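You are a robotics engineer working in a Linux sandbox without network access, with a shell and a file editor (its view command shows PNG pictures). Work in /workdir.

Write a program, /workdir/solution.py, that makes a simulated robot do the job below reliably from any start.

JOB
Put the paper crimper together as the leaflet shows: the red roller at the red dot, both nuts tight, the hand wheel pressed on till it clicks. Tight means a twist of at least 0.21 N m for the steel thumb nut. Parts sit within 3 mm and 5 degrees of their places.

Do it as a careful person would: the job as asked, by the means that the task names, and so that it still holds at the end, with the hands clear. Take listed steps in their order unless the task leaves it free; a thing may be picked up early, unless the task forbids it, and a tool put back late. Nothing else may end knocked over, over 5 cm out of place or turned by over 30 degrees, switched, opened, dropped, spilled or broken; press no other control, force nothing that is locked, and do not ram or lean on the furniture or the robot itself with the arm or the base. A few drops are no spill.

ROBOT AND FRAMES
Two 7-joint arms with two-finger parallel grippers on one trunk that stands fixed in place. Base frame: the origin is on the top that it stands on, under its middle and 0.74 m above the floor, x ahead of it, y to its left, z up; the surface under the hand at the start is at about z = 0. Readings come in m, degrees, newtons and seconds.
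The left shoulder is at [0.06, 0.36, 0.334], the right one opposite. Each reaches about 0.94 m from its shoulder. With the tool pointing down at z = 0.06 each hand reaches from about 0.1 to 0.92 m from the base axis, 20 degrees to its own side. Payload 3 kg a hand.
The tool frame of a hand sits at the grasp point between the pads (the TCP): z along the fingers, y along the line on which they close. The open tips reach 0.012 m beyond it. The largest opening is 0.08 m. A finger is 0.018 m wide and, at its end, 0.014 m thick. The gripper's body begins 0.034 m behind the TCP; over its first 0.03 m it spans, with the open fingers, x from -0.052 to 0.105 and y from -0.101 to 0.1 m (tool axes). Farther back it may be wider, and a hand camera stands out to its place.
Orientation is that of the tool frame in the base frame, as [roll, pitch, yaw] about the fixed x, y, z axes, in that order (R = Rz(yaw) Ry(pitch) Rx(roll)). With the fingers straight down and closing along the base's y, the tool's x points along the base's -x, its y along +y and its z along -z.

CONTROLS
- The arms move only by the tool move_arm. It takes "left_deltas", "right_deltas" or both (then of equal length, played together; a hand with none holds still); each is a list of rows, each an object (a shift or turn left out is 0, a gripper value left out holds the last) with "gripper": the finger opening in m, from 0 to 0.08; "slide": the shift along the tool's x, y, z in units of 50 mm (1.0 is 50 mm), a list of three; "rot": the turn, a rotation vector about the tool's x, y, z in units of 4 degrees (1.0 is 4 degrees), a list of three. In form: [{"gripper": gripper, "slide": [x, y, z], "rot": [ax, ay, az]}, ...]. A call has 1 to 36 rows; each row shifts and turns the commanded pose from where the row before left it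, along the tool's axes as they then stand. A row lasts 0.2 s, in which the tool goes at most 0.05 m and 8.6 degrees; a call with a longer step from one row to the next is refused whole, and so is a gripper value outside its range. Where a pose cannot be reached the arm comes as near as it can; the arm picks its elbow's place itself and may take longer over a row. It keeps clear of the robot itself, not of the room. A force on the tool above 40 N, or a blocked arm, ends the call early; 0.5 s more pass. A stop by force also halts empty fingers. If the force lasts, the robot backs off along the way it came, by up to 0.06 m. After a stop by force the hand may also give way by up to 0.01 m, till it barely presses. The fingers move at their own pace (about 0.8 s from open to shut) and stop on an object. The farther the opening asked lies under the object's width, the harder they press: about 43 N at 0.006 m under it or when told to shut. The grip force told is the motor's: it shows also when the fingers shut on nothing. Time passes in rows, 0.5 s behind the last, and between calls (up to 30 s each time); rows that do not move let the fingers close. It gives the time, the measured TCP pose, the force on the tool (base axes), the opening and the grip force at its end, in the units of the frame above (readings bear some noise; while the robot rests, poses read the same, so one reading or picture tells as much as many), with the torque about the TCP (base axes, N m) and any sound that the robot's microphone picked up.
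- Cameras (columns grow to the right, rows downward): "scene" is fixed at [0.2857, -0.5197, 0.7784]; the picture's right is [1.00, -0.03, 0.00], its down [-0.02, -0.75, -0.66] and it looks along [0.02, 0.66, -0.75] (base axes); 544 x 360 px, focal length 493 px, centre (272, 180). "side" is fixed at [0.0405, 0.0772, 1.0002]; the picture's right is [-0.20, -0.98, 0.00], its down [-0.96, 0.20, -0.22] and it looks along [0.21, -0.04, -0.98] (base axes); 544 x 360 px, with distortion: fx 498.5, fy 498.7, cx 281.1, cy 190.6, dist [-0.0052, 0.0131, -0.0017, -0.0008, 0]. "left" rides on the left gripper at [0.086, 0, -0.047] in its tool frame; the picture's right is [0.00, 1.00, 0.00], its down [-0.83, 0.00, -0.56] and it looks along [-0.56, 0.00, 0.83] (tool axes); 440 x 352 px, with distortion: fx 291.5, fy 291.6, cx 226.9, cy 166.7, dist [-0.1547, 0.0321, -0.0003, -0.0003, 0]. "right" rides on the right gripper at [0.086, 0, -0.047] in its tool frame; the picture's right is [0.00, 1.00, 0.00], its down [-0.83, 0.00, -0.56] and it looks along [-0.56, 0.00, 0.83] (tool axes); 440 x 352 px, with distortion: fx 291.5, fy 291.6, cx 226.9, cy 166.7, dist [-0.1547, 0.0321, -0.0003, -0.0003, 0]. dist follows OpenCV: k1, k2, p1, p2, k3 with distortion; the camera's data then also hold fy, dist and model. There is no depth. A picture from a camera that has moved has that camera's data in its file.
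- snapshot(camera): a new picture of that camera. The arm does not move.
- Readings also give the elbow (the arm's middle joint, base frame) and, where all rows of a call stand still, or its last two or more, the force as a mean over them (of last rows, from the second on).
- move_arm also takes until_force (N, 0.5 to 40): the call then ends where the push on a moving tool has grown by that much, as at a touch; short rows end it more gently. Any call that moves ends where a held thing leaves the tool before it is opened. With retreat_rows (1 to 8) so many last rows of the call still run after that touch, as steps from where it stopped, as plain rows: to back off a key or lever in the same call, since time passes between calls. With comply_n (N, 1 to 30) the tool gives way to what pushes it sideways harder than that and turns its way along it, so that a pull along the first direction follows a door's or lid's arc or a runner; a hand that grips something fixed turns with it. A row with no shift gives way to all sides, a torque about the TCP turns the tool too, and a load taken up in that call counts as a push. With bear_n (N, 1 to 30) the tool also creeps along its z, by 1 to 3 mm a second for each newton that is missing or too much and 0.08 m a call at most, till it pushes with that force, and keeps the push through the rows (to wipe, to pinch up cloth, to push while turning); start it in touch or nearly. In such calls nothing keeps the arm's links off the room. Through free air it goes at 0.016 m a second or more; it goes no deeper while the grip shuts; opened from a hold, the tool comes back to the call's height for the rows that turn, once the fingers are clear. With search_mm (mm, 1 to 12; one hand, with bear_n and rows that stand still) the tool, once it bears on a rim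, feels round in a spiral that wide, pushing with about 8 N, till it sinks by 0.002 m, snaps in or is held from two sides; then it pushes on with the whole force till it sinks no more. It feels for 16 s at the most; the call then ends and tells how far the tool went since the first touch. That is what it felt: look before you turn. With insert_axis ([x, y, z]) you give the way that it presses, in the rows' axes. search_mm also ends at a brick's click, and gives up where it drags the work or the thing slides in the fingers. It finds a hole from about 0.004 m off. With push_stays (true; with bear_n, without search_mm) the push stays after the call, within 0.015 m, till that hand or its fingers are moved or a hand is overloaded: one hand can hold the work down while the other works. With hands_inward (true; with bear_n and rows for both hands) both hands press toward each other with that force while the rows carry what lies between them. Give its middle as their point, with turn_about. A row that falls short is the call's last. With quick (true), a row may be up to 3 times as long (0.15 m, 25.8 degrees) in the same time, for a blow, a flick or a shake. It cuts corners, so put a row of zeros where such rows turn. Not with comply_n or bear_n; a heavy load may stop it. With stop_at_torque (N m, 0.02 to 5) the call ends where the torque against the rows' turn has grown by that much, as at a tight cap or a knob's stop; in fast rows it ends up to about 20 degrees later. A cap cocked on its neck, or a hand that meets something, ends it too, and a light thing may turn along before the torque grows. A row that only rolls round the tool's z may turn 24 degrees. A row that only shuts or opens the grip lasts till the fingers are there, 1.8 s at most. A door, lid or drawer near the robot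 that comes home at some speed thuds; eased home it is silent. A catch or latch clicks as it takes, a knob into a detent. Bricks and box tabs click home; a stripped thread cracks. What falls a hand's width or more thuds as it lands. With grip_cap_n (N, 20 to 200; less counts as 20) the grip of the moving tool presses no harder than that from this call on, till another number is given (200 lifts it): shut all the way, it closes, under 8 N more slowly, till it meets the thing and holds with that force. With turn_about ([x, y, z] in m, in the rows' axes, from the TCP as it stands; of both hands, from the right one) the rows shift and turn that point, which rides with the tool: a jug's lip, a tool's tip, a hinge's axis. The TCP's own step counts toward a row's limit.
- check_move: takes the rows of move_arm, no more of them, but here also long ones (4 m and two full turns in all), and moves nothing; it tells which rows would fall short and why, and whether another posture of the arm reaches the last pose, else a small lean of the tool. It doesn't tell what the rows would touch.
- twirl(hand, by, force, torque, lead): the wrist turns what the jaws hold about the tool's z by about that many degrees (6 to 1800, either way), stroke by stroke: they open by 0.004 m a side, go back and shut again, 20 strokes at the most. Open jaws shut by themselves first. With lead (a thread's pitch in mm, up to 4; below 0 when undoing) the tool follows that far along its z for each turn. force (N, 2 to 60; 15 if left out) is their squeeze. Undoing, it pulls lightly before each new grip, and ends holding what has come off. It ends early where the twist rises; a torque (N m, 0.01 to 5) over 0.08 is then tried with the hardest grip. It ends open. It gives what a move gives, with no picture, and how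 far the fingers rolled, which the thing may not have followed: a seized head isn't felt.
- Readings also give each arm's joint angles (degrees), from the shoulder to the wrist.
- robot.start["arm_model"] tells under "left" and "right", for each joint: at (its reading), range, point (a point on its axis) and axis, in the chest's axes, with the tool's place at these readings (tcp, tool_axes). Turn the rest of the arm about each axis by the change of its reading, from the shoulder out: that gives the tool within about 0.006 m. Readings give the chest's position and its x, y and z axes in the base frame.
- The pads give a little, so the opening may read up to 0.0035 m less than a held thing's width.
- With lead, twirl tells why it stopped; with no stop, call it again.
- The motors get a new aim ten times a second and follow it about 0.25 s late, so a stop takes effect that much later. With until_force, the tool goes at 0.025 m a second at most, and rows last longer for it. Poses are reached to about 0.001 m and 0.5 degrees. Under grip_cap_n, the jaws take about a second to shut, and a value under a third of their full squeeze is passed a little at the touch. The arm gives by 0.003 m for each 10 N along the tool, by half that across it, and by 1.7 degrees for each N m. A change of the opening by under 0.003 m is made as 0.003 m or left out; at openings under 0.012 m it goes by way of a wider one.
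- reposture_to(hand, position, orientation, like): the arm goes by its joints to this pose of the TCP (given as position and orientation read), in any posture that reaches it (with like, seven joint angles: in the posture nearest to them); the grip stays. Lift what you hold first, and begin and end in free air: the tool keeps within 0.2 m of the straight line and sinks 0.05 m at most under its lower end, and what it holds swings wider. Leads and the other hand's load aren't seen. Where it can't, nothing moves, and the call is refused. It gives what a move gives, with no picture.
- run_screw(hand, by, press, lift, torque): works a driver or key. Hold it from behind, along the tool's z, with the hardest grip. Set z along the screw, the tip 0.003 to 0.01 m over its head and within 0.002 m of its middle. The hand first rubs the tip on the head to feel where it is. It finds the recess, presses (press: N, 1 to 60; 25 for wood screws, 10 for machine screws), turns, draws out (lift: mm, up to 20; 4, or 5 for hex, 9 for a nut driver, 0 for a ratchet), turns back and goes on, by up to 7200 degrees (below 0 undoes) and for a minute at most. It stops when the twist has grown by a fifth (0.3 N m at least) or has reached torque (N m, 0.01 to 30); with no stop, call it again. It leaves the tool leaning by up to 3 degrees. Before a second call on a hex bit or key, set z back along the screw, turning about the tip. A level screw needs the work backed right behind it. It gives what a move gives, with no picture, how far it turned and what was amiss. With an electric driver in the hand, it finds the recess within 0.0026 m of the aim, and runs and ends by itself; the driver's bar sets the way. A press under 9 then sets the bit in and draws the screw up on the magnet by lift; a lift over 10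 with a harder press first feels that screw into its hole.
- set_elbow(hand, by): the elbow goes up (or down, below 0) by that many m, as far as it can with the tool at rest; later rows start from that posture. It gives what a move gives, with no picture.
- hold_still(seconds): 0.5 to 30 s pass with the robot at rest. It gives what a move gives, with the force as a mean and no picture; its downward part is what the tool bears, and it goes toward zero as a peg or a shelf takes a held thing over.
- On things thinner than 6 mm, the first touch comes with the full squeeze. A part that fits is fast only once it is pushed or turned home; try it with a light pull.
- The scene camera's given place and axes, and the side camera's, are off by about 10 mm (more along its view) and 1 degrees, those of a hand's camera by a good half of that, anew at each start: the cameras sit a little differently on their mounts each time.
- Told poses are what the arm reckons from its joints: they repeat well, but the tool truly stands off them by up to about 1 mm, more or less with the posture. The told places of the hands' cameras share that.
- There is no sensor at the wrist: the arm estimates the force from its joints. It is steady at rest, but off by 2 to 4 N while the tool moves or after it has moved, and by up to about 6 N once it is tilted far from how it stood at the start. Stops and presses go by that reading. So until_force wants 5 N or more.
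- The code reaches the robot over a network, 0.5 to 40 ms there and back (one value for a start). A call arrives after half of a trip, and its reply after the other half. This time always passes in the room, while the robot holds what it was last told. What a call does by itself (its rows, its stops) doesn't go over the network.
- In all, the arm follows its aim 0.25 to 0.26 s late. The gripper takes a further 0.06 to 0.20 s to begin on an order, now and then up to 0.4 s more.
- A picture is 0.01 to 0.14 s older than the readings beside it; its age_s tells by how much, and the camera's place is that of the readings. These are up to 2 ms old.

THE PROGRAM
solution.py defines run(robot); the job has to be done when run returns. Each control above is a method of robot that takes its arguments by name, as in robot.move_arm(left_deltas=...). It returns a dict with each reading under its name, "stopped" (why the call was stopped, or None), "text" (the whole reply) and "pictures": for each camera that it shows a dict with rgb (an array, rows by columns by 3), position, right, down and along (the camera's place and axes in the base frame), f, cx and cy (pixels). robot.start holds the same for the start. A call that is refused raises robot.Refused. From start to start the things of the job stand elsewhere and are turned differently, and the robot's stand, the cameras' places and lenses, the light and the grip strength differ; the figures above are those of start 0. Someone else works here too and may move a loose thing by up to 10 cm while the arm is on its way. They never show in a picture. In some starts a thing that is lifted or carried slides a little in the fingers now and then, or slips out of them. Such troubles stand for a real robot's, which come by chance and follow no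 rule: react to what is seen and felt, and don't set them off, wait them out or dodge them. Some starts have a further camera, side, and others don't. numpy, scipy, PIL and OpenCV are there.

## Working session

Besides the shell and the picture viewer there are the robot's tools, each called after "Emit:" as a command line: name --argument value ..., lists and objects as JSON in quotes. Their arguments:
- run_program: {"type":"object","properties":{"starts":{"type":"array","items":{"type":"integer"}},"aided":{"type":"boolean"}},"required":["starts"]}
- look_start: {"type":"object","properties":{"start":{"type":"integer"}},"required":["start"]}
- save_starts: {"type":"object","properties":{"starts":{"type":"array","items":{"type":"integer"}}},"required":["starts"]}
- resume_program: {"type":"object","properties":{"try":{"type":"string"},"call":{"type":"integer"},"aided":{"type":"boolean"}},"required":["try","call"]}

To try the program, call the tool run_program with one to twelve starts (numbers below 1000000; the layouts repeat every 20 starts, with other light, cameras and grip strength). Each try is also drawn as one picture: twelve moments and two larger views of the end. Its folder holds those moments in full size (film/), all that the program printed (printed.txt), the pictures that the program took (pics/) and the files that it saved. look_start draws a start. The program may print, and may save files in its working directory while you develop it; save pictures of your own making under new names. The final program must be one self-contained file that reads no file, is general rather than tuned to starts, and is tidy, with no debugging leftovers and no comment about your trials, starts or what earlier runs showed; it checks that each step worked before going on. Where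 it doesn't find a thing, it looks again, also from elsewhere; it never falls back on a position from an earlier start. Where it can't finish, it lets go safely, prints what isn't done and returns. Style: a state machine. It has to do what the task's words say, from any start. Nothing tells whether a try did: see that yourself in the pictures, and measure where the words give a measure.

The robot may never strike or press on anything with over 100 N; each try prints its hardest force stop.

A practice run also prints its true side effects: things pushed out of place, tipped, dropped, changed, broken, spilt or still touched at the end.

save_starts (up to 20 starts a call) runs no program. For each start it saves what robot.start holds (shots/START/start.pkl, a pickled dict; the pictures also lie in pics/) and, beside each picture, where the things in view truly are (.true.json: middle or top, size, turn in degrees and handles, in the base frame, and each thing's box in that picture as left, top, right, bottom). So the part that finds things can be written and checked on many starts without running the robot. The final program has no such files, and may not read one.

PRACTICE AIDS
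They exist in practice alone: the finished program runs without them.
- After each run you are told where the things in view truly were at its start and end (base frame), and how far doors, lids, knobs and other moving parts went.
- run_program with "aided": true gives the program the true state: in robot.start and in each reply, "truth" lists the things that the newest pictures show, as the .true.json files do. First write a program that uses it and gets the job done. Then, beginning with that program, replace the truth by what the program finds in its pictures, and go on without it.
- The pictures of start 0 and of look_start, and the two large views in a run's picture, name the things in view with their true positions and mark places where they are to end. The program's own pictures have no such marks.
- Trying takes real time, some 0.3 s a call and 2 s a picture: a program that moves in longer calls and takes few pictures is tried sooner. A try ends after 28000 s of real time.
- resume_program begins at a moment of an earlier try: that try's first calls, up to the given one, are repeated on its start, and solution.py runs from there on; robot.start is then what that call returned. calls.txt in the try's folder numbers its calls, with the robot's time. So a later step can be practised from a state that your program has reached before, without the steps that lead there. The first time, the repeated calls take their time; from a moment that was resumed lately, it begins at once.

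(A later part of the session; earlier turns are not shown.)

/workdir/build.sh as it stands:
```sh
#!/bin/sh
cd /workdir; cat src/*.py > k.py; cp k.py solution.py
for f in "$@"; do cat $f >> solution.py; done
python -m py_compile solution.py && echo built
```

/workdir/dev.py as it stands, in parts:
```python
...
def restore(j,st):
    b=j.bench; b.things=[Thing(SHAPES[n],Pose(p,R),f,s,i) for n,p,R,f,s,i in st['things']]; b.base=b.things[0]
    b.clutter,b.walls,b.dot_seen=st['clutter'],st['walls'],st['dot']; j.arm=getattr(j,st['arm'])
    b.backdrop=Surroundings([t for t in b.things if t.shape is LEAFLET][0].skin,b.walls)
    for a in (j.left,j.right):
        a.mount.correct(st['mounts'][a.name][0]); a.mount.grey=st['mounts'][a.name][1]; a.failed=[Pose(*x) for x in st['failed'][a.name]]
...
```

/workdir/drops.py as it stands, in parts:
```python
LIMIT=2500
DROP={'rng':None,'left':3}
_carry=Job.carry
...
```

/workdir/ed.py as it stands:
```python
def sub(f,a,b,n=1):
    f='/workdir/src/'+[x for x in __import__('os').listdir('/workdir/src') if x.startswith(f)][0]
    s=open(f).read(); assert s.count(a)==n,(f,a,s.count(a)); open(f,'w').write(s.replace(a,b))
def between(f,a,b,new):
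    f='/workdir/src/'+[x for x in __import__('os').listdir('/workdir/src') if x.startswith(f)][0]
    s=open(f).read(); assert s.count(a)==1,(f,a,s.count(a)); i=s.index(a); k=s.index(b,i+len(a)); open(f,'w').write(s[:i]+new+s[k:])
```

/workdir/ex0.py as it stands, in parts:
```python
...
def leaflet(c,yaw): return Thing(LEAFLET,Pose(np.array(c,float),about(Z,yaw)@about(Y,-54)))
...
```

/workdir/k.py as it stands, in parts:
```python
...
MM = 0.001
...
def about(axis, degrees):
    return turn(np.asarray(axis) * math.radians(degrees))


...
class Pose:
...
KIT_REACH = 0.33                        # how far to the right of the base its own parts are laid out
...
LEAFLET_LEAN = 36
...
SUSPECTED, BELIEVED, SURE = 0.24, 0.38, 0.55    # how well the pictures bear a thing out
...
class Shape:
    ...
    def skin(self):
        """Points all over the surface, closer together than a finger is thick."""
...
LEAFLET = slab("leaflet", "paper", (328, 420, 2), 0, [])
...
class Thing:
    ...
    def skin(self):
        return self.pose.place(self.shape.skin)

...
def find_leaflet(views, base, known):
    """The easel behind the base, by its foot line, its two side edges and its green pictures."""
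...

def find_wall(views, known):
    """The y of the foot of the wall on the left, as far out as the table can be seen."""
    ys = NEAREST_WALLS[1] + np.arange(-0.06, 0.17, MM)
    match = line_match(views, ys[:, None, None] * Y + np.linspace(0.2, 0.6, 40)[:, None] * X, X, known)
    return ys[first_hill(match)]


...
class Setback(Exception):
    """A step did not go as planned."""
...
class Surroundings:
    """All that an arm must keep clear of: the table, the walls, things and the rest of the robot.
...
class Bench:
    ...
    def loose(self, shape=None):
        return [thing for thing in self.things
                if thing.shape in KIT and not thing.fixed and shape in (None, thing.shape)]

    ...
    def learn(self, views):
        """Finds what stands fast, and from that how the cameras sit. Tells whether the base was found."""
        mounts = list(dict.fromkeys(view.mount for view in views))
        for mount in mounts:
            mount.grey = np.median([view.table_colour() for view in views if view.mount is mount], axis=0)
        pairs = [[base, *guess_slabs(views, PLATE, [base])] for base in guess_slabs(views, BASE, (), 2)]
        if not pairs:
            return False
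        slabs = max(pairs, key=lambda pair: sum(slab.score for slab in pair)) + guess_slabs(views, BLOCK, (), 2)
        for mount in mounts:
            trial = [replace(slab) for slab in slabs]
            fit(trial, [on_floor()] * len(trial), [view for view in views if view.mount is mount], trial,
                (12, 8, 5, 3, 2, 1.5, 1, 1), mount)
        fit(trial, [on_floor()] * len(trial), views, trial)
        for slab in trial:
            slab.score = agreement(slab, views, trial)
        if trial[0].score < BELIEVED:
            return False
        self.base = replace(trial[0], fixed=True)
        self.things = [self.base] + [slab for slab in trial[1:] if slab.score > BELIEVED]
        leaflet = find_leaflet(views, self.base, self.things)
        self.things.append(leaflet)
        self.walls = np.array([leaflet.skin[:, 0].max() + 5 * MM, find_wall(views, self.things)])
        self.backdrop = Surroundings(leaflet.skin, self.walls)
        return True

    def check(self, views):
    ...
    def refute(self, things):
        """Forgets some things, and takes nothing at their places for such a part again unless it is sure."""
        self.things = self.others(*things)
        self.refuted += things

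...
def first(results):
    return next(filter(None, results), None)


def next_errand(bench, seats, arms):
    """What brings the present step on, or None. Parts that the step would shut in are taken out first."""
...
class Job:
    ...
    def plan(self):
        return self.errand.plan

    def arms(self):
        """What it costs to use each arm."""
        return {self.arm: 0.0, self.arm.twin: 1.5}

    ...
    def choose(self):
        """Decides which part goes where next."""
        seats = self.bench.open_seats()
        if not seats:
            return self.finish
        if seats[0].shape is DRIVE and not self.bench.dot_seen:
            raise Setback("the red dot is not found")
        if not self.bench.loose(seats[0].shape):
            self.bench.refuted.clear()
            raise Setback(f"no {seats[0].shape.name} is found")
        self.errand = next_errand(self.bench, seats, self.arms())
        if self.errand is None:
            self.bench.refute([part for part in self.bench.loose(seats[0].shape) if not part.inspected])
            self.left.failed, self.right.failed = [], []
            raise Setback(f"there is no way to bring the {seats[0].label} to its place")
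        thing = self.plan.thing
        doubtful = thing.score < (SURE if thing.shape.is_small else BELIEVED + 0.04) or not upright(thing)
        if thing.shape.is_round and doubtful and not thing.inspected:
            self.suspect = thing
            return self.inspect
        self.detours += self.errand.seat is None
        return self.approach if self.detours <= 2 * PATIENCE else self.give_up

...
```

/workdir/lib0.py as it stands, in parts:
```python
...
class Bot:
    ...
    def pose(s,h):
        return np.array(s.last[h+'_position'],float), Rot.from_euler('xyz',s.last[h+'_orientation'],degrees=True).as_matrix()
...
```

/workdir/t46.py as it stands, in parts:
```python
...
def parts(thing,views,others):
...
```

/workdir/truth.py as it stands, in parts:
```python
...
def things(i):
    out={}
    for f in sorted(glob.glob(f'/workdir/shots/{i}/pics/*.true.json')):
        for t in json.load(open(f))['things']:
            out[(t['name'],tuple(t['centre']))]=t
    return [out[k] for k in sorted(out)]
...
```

View /workdir/runs/048_start95/film.png

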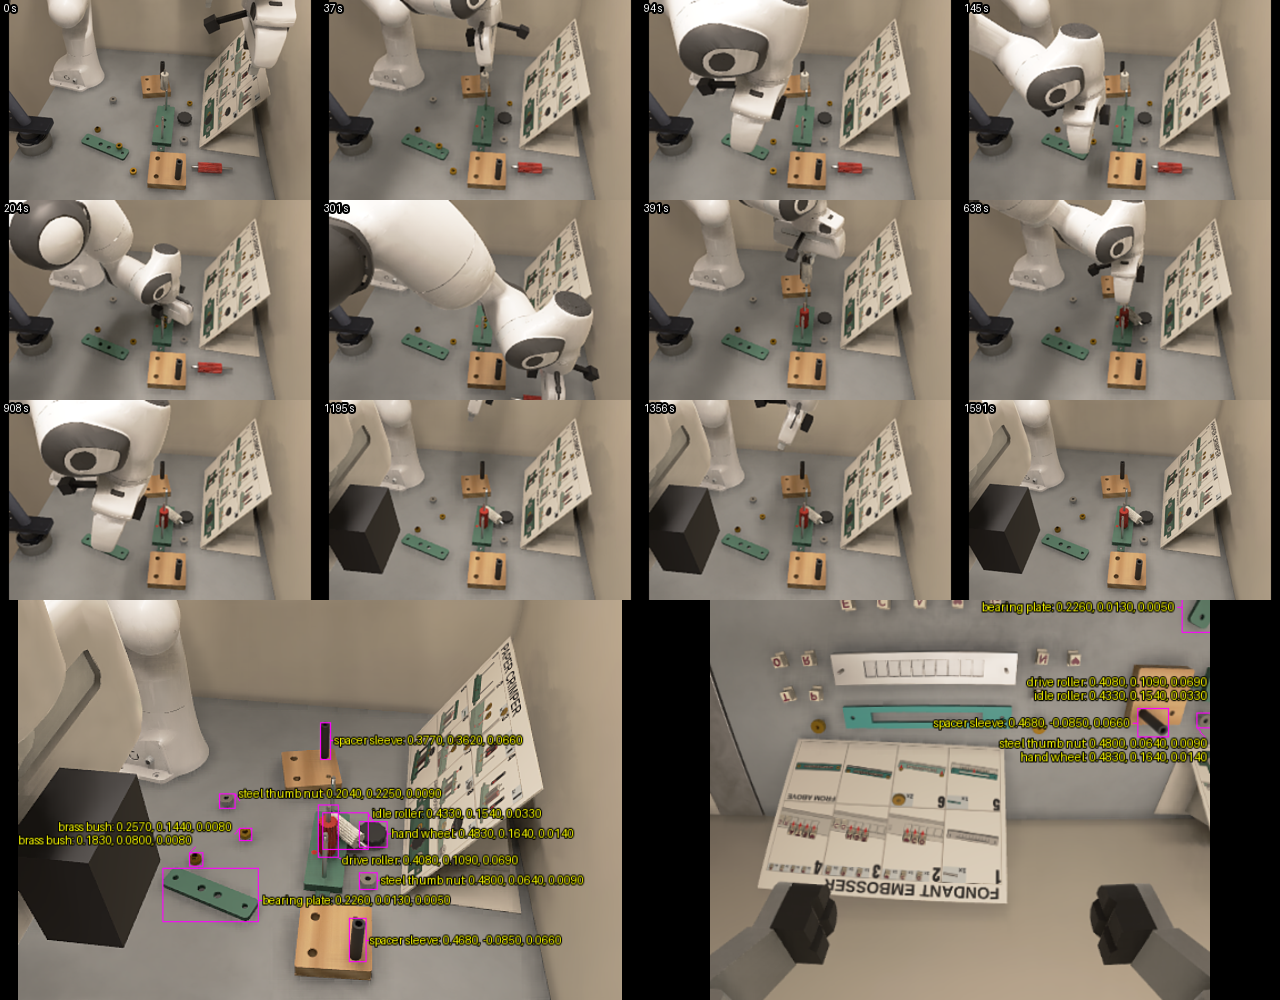

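View /workdir/v/tops.png

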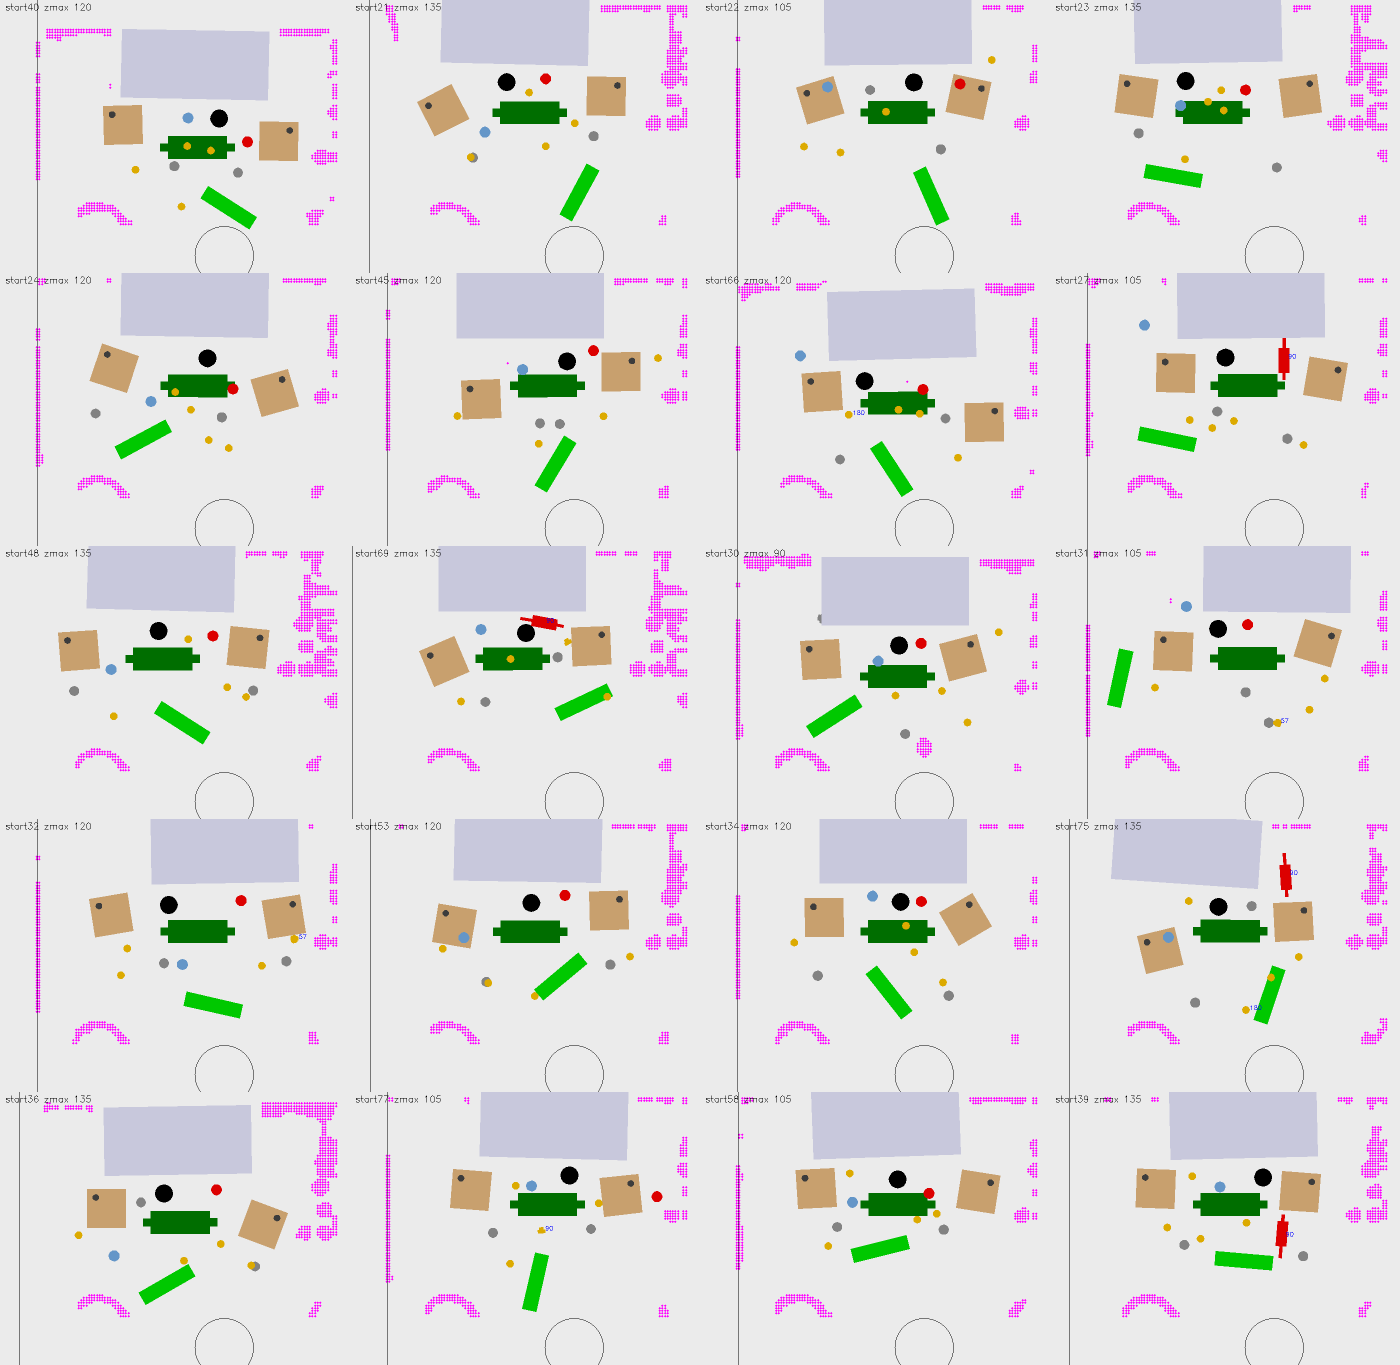

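View /workdir/v/tops.png

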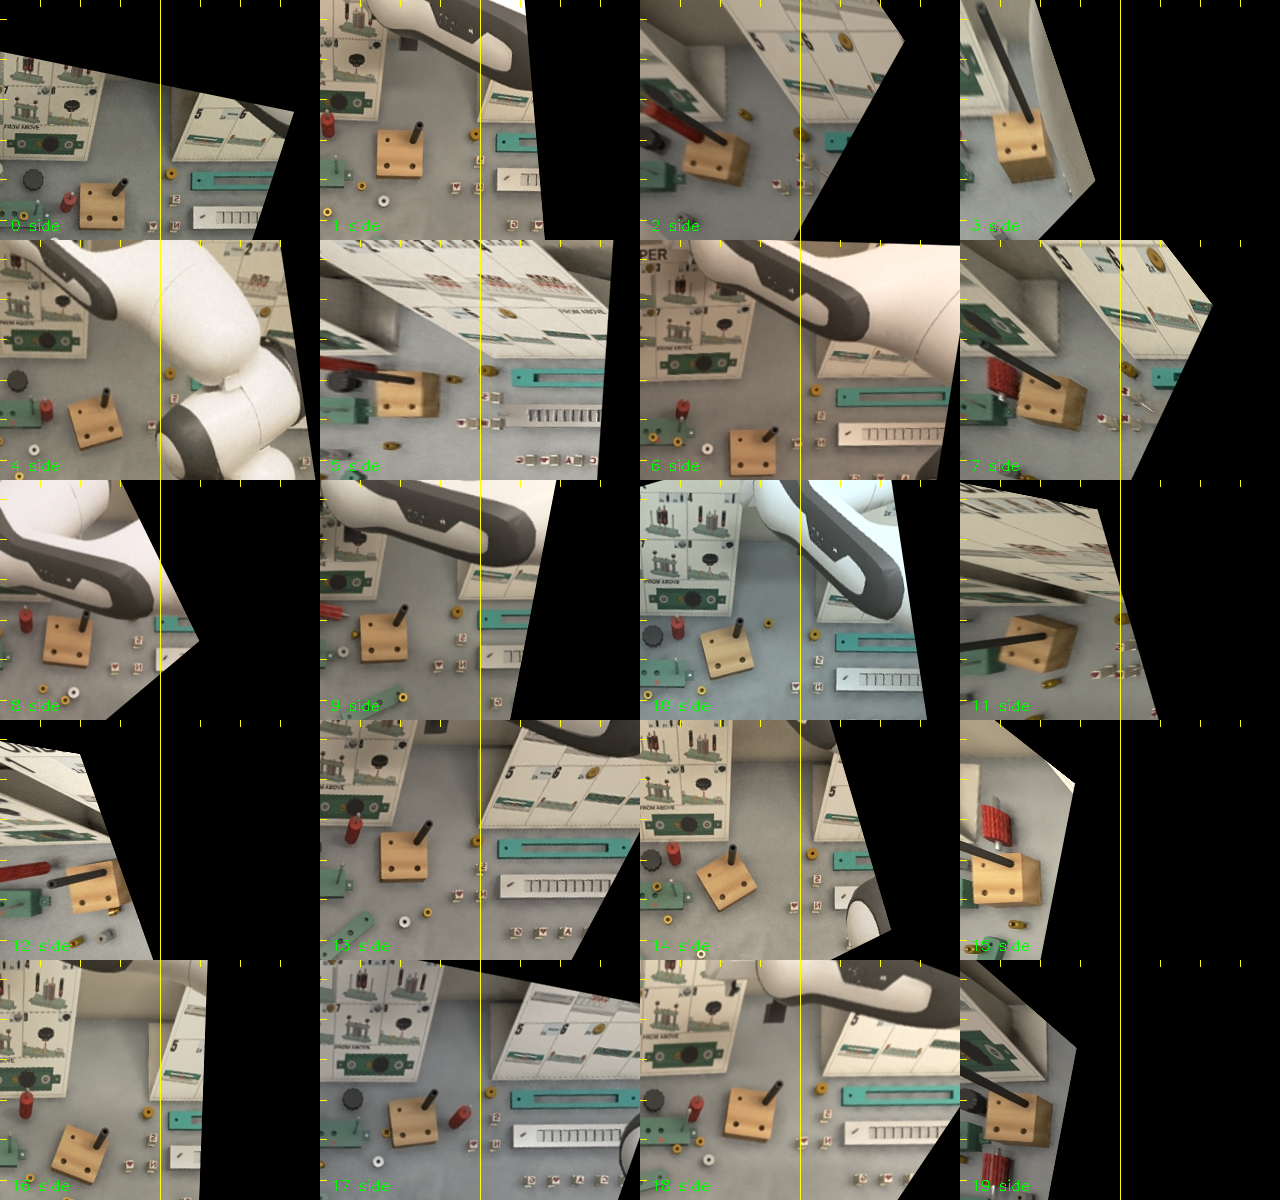

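```bash
cd /workdir && sed -n '/^class Thing/,/^def /p' src/15_shapes.py; for d in runs/04[0-7]*; do n=$(grep -c "left the tool" $d/printed.txt); m=$(grep -c "not in the hand" $d/printed.txt); k=$(grep -c "DROPPED" $d/log.txt); e=$(tail -n 3 $d/printed.txt | grep -c "put together"); echo "$d slips $n/$((m-k)) inj $k ok $e"; done | awk '$3!="0/0" || $7==0' ; ls -d runs/04[0-7]* | wc -l; grep -h "left the tool" runs/04[0-7]*/printed.txt | cut -d'(' -f1 | sed 's/left\|right/X/' | sort | uniq -c
```

```text
class Thing:
    shape: Shape
    pose: Pose
    fixed: bool = False
    score: float = 0.0
    inspected: bool = False

    @property
    def believed(self):
        return self.inspected or self.score > BELIEVED

    @property
    def skin(self):
        return self.pose.place(self.shape.skin)

    @property
    def tilt(self):
        return angle_between(self.pose.axis, Z)

    @property
    def foot(self):
        return self.skin[:, 2].min()

    @property
    def top(self):
        return self.skin[:, 2].max()


def resting(shape, place, floor, tilt=0.0, yaw=0.0):
runs/040_start26 slips 0/0 inj 0 ok 0
runs/041_start46 slips 1/0 inj 0 ok 1
runs/041_start49 slips 2/0 inj 0 ok 1
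runs/041_start51 slips 1/0 inj 0 ok 1
runs/041_start55 slips 3/0 inj 0 ok 0
runs/041_start57 slips 1/0 inj 0 ok 0
runs/042_start57 slips 0/0 inj 0 ok 0
runs/043_start25 slips 1/0 inj 0 ok 1
runs/044_start31 slips 1/0 inj 0 ok 1
runs/045_start22 slips 3/0 inj 0 ok 1
runs/045_start30 slips 0/0 inj 0 ok 0
runs/045_start39 slips 1/0 inj 0 ok 1
runs/045_start48 slips 2/0 inj 0 ok 1
runs/045_start75 slips 1/0 inj 0 ok 1
runs/046_start41 slips 1/0 inj 0 ok 1
runs/046_start42 slips 1/1 inj 0 ok 1
runs/046_start70 slips 1/0 inj 0 ok 0
runs/047_start64 slips 1/0 inj 3 ok 0
runs/047_start67 slips 5/0 inj 3 ok 1
runs/047_start71 slips 1/0 inj 3 ok 1
runs/047_start95 slips 0/0 inj 3 ok 0
54
      5 carry: the X arm was stopped on its way 
      8 carry: the X hand did not arrive 
      5 grasp: the X hand did not arrive 
      5 grasp: the X hand does not get up 
      2 insert: the X hand did not arrive 
      2 lay: the X hand does not get down 
```

```bash
cd /workdir && cat src/45_arm.py src/60_travel.py
```

```text
class Setback(Exception):
    """A step did not go as planned."""


class Arm:
    """One arm with its hand and its camera."""

    def __init__(self, robot, name):
        start = robot.start
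        self.robot, self.name = robot, name
        self.chain = Chain(start["arm_model"][name],
                           Pose(np.array(start["chest position"]), np.array(start["chest axes"]).T))
        self.mount = Mount()
        self.twin = None
        place, yaw, swivel = PARKING[name]
        self.parked = self.chain.posture(Pose(np.array(place), tool_axes(yaw)), swivel)
        self.parked_balls = self.chain.balls(self.parked)[1]
        self.home = self.chain.posture(Pose(np.array([0.36, place[1] / 3, 0.36]), DOWN), swivel)
        self.failed = []
        self.heard = ""
        self.take(start)

    def shuns(self, tool):
        """Whether the arm has failed at about this pose before."""
        return any(distance < 15 * MM and angle < 14 for distance, angle in map(tool.apart, self.failed))

    def take(self, reply, asked=None):
        """Notes the readings. The next rows are reckoned from the measured place, and so make up for its error."""
        self.tool = Pose(np.array(reply[f"{self.name}_position"]),
                         Rotation.from_euler("xyz", reply[f"{self.name}_orientation"], degrees=True).as_matrix())
        self.q = np.array(reply[f"{self.name}_joint angles"])
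        self.opening = reply[f"{self.name}_gripper_width"]
        self.moment = np.array(reply[f"{self.name}_moment"])
        self.stopped = reply.get("stopped")
        self.heard += str(reply.get("heard") or "")
        self.aim = Pose(self.tool.p, asked.R) if asked and asked.apart(self.tool)[1] < 1.0 else self.tool

    def rows(self, goal, stride, sweep=8.0):
        """The rows of a straight way to the goal."""
        distance, angle = self.aim.apart(goal)
        count = max(1, math.ceil(distance / stride), math.ceil(angle / sweep))
        way = [self.aim.toward(goal, i / count) for i in range(count + 1)]
        steps = [here.inverse() @ there for here, there in itertools.pairwise(way)]
        return [{"slide": (step.p / 0.05).tolist(), "rot": (np.degrees(rotvec_of(step.R)) / 4).tolist()}
                for step in steps]

    def play(self, rows, asked=None, **options):
        self.take(self.robot.move_arm(**{f"{self.name}_deltas": rows}, **options), asked)

    def feel(self, goal, stride, sweep=8.0, **options):
        """Goes toward the goal till something stops the hand; tells whether something did."""
        rows = self.rows(goal, stride, sweep)
        for first in range(0, len(rows), 34):
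            self.play(rows[first:first + 34] + [{}] * (first + 34 >= len(rows)), goal, **options)
            if self.stopped:
                return True
        return False

    def move(self, goal, stride=0.045, **options):
        """Goes to the goal, which must be free."""
        if self.feel(goal, stride, **options) or self.tool.apart(goal)[0] > 6 * MM:
            raise Setback(f"the {self.name} hand did not arrive ({self.stopped or 'it fell short'})")

    def rise(self, height):
        """Goes straight up from among things, gently."""
        if self.feel(self.aim.shifted(height * Z), 4 * MM, until_force=BUMP):
            raise Setback(f"the {self.name} hand does not get up ({self.stopped})")

    def roll(self, angle, step):
        """Turns the hand about its own axis. Its place is not corrected, so it may be holding something fixed."""
        count = 1 + int(abs(angle) / step)
        rows = [{"rot": [0.0, 0.0, angle / count / 4]}] * count
        self.play([*rows, {}], Pose(self.aim.p, self.aim.R @ about(Z, angle)))

    def grip(self, opening):
        self.play([{"gripper": float(np.clip(opening, 0.0, 0.08))}], self.aim, grip_cap_n=200)

    def twirl(self, turns, pitch, torque, opening):
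        """Screws on what is between the jaws, then opens them and rolls the wrist back to where it was.

        Gives the turns made, and whether something stopped them.
        """
        wrist = self.q[6]
        reply = self.robot.twirl(hand=self.name, by=360 * turns, lead=pitch / MM, torque=torque)
        self.take(reply)
        self.grip(opening)
        self.roll((wrist - self.q[6]) * np.sign(self.chain.axes[6] @ self.chain.tool.axis), 15)
        return abs(reply.get("fingers rolled", 0.0)) / 360, bool(reply.get("stopped"))

    def swing_to(self, q, goal=None):
        """Goes by the joints to a posture, or to the goal in the posture nearest to it; tells whether it got there.

        A swing that is too wide for the controller is made in halves.
        """
        goal = goal or self.chain.forward(q)[0]
        try:
            self.take(self.robot.reposture_to(hand=self.name, position=goal.p.tolist(),
                                              orientation=roll_pitch_yaw(goal.R), like=q.tolist()))
        except self.robot.Refused:
            half = (q - self.q) / 2
            return (np.abs(half).max() > 12 and self.swing_to(q - half)
                    and np.abs(q - self.q).max() < 1.5 * np.abs(half).max() and self.swing_to(q, goal))
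        if self.stopped:
            raise Setback(f"the {self.name} arm was stopped on its way ({self.stopped})")
        return True

    def glide(self, goal):
        """Goes straight to the goal if the controller can follow all the way, and tells whether it can."""
        if self.aim.apart(goal)[0] > 3 * MM:
            if not self.can_reach(goal):
                return False
            self.move(goal)
        return True

    def look(self):
        picture = self.robot.snapshot(camera=self.name)["pictures"][self.name]
        return View(picture, self.mount, self.tool, self.opening)

    def can_reach(self, goal):
        """Asks the controller whether the hand would get to the goal in a straight line."""
        reply = self.robot.check_move(**{f"{self.name}_deltas": self.rows(goal, 0.03)})
        return not any("fall short" in key for key in reply)


# ---------------------------------------------------------------- travelling

def room_at(arm, q, load, around):
    """The least room around the arm, its hand and its load in a posture."""
    tool = arm.chain.forward(q)[0]
    return min(around.hand_gap(tool), around.finger_gap(tool, arm.opening), around.load_gap(tool.place(load)),
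               2 * around.arm_gap(arm, q) + 8 * MM)


def way_is_clear(arm, postures, load, around, room):
    """Whether straight joint motions through these postures have that room, or as much as at the two ends."""
    gaps = [room_at(arm, q, load, around) for start, end in itertools.pairwise(postures)
            for q in np.linspace(start, end, 2 + round(np.abs(end - start).max() / 7))]
    return min(gaps) >= min(room, gaps[0] - 2 * MM, gaps[-1] - 2 * MM)


def stages(chain, postures, load, depth=4):
    """The postures, with more between them wherever a straight joint motion would make the hand sink or stray.

    At these the elbow is opened till the hand is at the travelling level.
    """
    way = postures[:1]
    for start, end in itertools.pairwise(postures):
        tools = [chain.forward(q)[0] for q in np.linspace(start, end, 9)]
        sinks = min(lowest(tool, load) for tool in tools[1:-1]) < TRAVEL_LEVEL - 0.012
        if depth and (sinks or np.linalg.norm(tools[4].p - (tools[0].p + tools[-1].p) / 2) > 0.12):
            options = (start + end) / 2 + np.outer(range(35), (0, 0, 0, -2, 0, 1, 0))
            middle = next((q for q in options if chain.room_to_limits(q) > 1
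                           and lowest(chain.forward(q)[0], load) > TRAVEL_LEVEL), options[0])
            way += stages(chain, [start, middle, end], load, depth - 1)[1:]
        else:
            way.append(end)
    return way


def way_out(tool, load, extra, inward):
    """Three poses: over tool at the travelling level, higher by extra, and then further in toward the open middle."""
    high = raised(tool, load, TRAVEL_LEVEL + extra)
    across = (OPEN_MIDDLE - tool.p) * (1, 1, 0)
    return [raised(tool, load, TRAVEL_LEVEL), high, high.shifted(min(inward, flat(across)) * unit(across))]


def climb(arm, around, load):
    """Where something closely overhangs the hand, rises past it by feel, and draws back a little where it is met."""
    boxes = np.vstack([finger_boxes(round(arm.opening, 4)), HAND])
    for _ in range(4):
        if not (around.overhang(arm.aim, boxes, 4 * MM)
                and arm.feel(raised(arm.aim, load, TRAVEL_LEVEL), 0.01, until_force=BUMP) and "force" in arm.stopped):
            return
        arm.feel(arm.aim.shifted(-4 * MM * arm.aim.axis - 5 * MM * Z), 3 * MM, until_force=BUMP)
    raise Setback(f"the {arm.name} hand is caught under something")


def travel(arm, goal, q, around, load=NO_POINTS):
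    """Rises, and swings over the bench to above the goal, whose joint angles are q."""
    climb(arm, around, load)
    for room, homes, (extra, inward) in itertools.product((12 * MM, 5 * MM), ([], [arm.home]), DETOURS):
        out, back = way_out(arm.aim, load, extra, inward), way_out(goal, load, extra, inward)
        leaving, coming = arm.chain.follow(arm.q, out, -20), arm.chain.follow(q, back, 0)
        if not (leaving and coming):
            continue
        way = stages(arm.chain, [leaving[-1], *homes, coming[-1]], load)
        if not (way_is_clear(arm, leaving + way + coming[::-1], load, around, room) and all(map(arm.glide, out[1:]))):
            continue
        if np.abs(arm.q - leaving[-1]).max() > 8:
            way = stages(arm.chain, [arm.q, *homes, coming[-1]], load)
            if not way_is_clear(arm, way, load, around, room):
                continue
        if all(map(arm.swing_to, way[1:-1])) and arm.swing_to(way[-1], back[2]) and arm.glide(back[1]):
            return
    arm.failed.append(goal)
    raise Setback(f"the {arm.name} arm finds no clear way")


def descend(arm, stance, height):
    """Comes straight down to that height over a stance, if the controller can follow and nothing is in the way."""
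    goal = stance.tool.shifted(height * Z)
    if not arm.can_reach(stance.tool) or arm.tool.p[2] > goal.p[2] and arm.feel(goal, 0.03, until_force=BUMP):
        arm.failed.append(stance.tool)
        raise Setback(f"the {arm.name} hand does not get down ({arm.stopped or 'it would fall short'})")
```

```bash
cd /workdir && cat > e1.py <<'E'
from ed import *
sub('70','''        leaflet = find_leaflet(views, self.base, self.things)
        self.things.append(leaflet)
        self.walls = np.array([leaflet.skin[:, 0].max() + 5 * MM, find_wall(views, self.things)])
        self.backdrop = Surroundings(leaflet.skin, self.walls)
''','''        leaflet = find_leaflet(views, self.base, self.things)
        easels = [leaflet, next_easel(leaflet, self.base)]
        self.things += easels
        self.walls = np.array([leaflet.skin[:, 0].max() + 5 * MM, find_wall(views, self.things)])
        self.backdrop = Surroundings(np.vstack([easel.skin for easel in easels]), self.walls)
''')
sub('25','''def find_wall(views, known):''','''def next_easel(leaflet, base):
    """The room that another kit's leaflet takes if it stands in line with this one, just beyond this kit's parts."""
    y = base.pose.p[1] - KIT_REACH - 0.07 - LEAFLET.boxes[0, 1, 1]
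    return replace(leaflet, pose=Pose(leaflet.pose.p * (1, 0, 1) + y * Y, about(Y, LEAFLET_LEAN - 90)))


def find_wall(views, known):''')
between('80','''        if not self.bench.loose(seats[0].shape):''','''        thing = self.plan.thing
        doubtful''','''        parts = self.bench.loose(seats[0].shape)
        if not parts:
            self.bench.refuted.clear()
            raise Setback(f"no {seats[0].shape.name} is found")
        self.errand = next_errand(self.bench, seats, self.arms())
        if self.errand is None:
            self.suspect = first(part for part in parts if not part.inspected)
            if self.suspect:
                return self.inspect
            self.bench.refute([part for part in parts if part.score < BELIEVED])
            self.left.failed, self.right.failed = [], []
            raise Setback(f"there is no way to bring the {seats[0].label} to its place")
''')
E
python e1.py && sed -i 's/b.backdrop=Surroundings(\[t for t in b.things if t.shape is LEAFLET\]\[0\].skin,b.walls)/L=[t for t in b.things if t.shape is LEAFLET]\n    if len(L)<2: L.append(next_easel(L[0],b.base)); b.things.append(L[1])\n    b.backdrop=Surroundings(np.vstack([t.skin for t in L]),b.walls)/' dev.py rl.py && grep -n -B1 -A2 "next_easel" dev.py rl.py && ./build.sh dev.py && cat dry.py; grep -n "LEAFLET" src/*.py | cut -c1-170
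```

```text
dev.py-97-    L=[t for t in b.things if t.shape is LEAFLET]
dev.py:98:    if len(L)<2: L.append(next_easel(L[0],b.base)); b.things.append(L[1])
dev.py-99-    b.backdrop=Surroundings(np.vstack([t.skin for t in L]),b.walls)
dev.py-100-    for a in (j.left,j.right):
--
rl.py-31-    L=[t for t in b.things if t.shape is LEAFLET]
rl.py:32:    if len(L)<2: L.append(next_easel(L[0],b.base)); b.things.append(L[1])
rl.py-33-    b.backdrop=Surroundings(np.vstack([t.skin for t in L]),b.walls)
rl.py-34-    for a in (j.left,j.right): a.failed=[Pose(*x) for x in st['failed'][a.name]]
built
from rl import *
import sys
def bench_of(i,flip=False):
    if i==8: j=state('024',112)
    elif i in (3,5,10,14,18,19): j=state(f'025_start{i}',34)
    else:
        j=job(i); T,wall,cl=pickle.load(open(f'v/found{i}.pkl','rb')); b=j.bench
        b.things=[Thing(SHAPES[n],Pose(p,R),n in('base','leaflet'),.7) for n,p,R in T]; b.base=b.things[0]; b.clutter=cl
        lf=[t for t in b.things if t.shape is LEAFLET][0]; b.walls=np.array([lf.skin[:,0].max()+.005,wall])
        for s in b.loose(SLEEVE):
            if upright(s) and s.foot>.02: b.things.append(replace(resting(PEG,s.pose.p,s.foot),fixed=True))
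        b.backdrop=Surroundings(lf.skin,b.walls)
    c=j.bench.clutter; j.bench.clutter=c[np.abs((c[:,2]*1000+1)%15-1)<.5]
    if flip: j.bench.base.pose=Pose(j.bench.base.pose.p,j.bench.base.pose.R@about(Z,180))
    return j
def basin(shape,t):
    return 0 if t<29 else 57 if t<71 else 90 if t<117 else 180
def dry(j,verbose=True):
    b=j.bench; T=0; n=0; out=[]
    while (seats:=b.open_seats()) and n<25:
        t=time.time(); e=next_errand(b,seats,j.arms()); dt=time.time()-t; T+=dt; n+=1
        if verbose or e is None or e.seat is None or dt>5 or e.plan.cost>8: print(f'  {dt:.1f}s',seats[0].label if e is None else '',pdesc(e),flush=True)
        if e is None: break
        p=e.plan; j.arm=p.arm; out.append(p.arm.name[0]+'%.0f'%p.cost)
        if e.seat: p.thing.pose=b.seated(e.seat).pose; p.thing.fixed=True
        else:
            a=p.put.thing.axis; t=angle_between(a,Z)
            p.thing.pose=resting(p.thing.shape,p.put.thing.p,0,basin(p.thing.shape,t),bearing(a)).pose if p.thing.shape.is_small else p.put.thing
    print('total %.0fs'%T,n,'errands',' '.join(out),'DONE' if not b.open_seats() else 'FAILED',flush=True)
if __name__=='__main__':
    for a in sys.argv[2:]:
        print('==',a); dry(bench_of(int(a.rstrip('f')),a.endswith('f')),sys.argv[1]=='v')
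src/05_dims.py:8:LEAFLET_LEAN = 36
src/15_shapes.py:150:LEAFLET = slab("leaflet", "paper", (328, 420, 2), 0, [])
src/25_find.py:102:    alike = [thing for thing in known if thing.shape is LEAFLET
src/25_find.py:283:    R = about(Z, yaws[row]) @ about(Y, LEAFLET_LEAN - 90)
src/25_find.py:284:    length, width = 2 * LEAFLET.boxes[0, 1, :2]
src/25_find.py:292:    return Thing(LEAFLET, Pose(middle + length / 2 * R[:, 0], R), fixed=True)
src/25_find.py:297:    y = base.pose.p[1] - KIT_REACH - 0.07 - LEAFLET.boxes[0, 1, 1]
src/25_find.py:298:    return replace(leaflet, pose=Pose(leaflet.pose.p * (1, 0, 1) + y * Y, about(Y, LEAFLET_LEAN - 90)))
src/80_job.py:298:        standing = np.vstack([thing.skin for thing in self.bench.things if thing.fixed and thing.shape is not LEAFLET])
```

```bash
cd /workdir && sed -i "s/'left':3/'left':4/" drops.py && ./build.sh dev.py drops.py
```

```text
built
```

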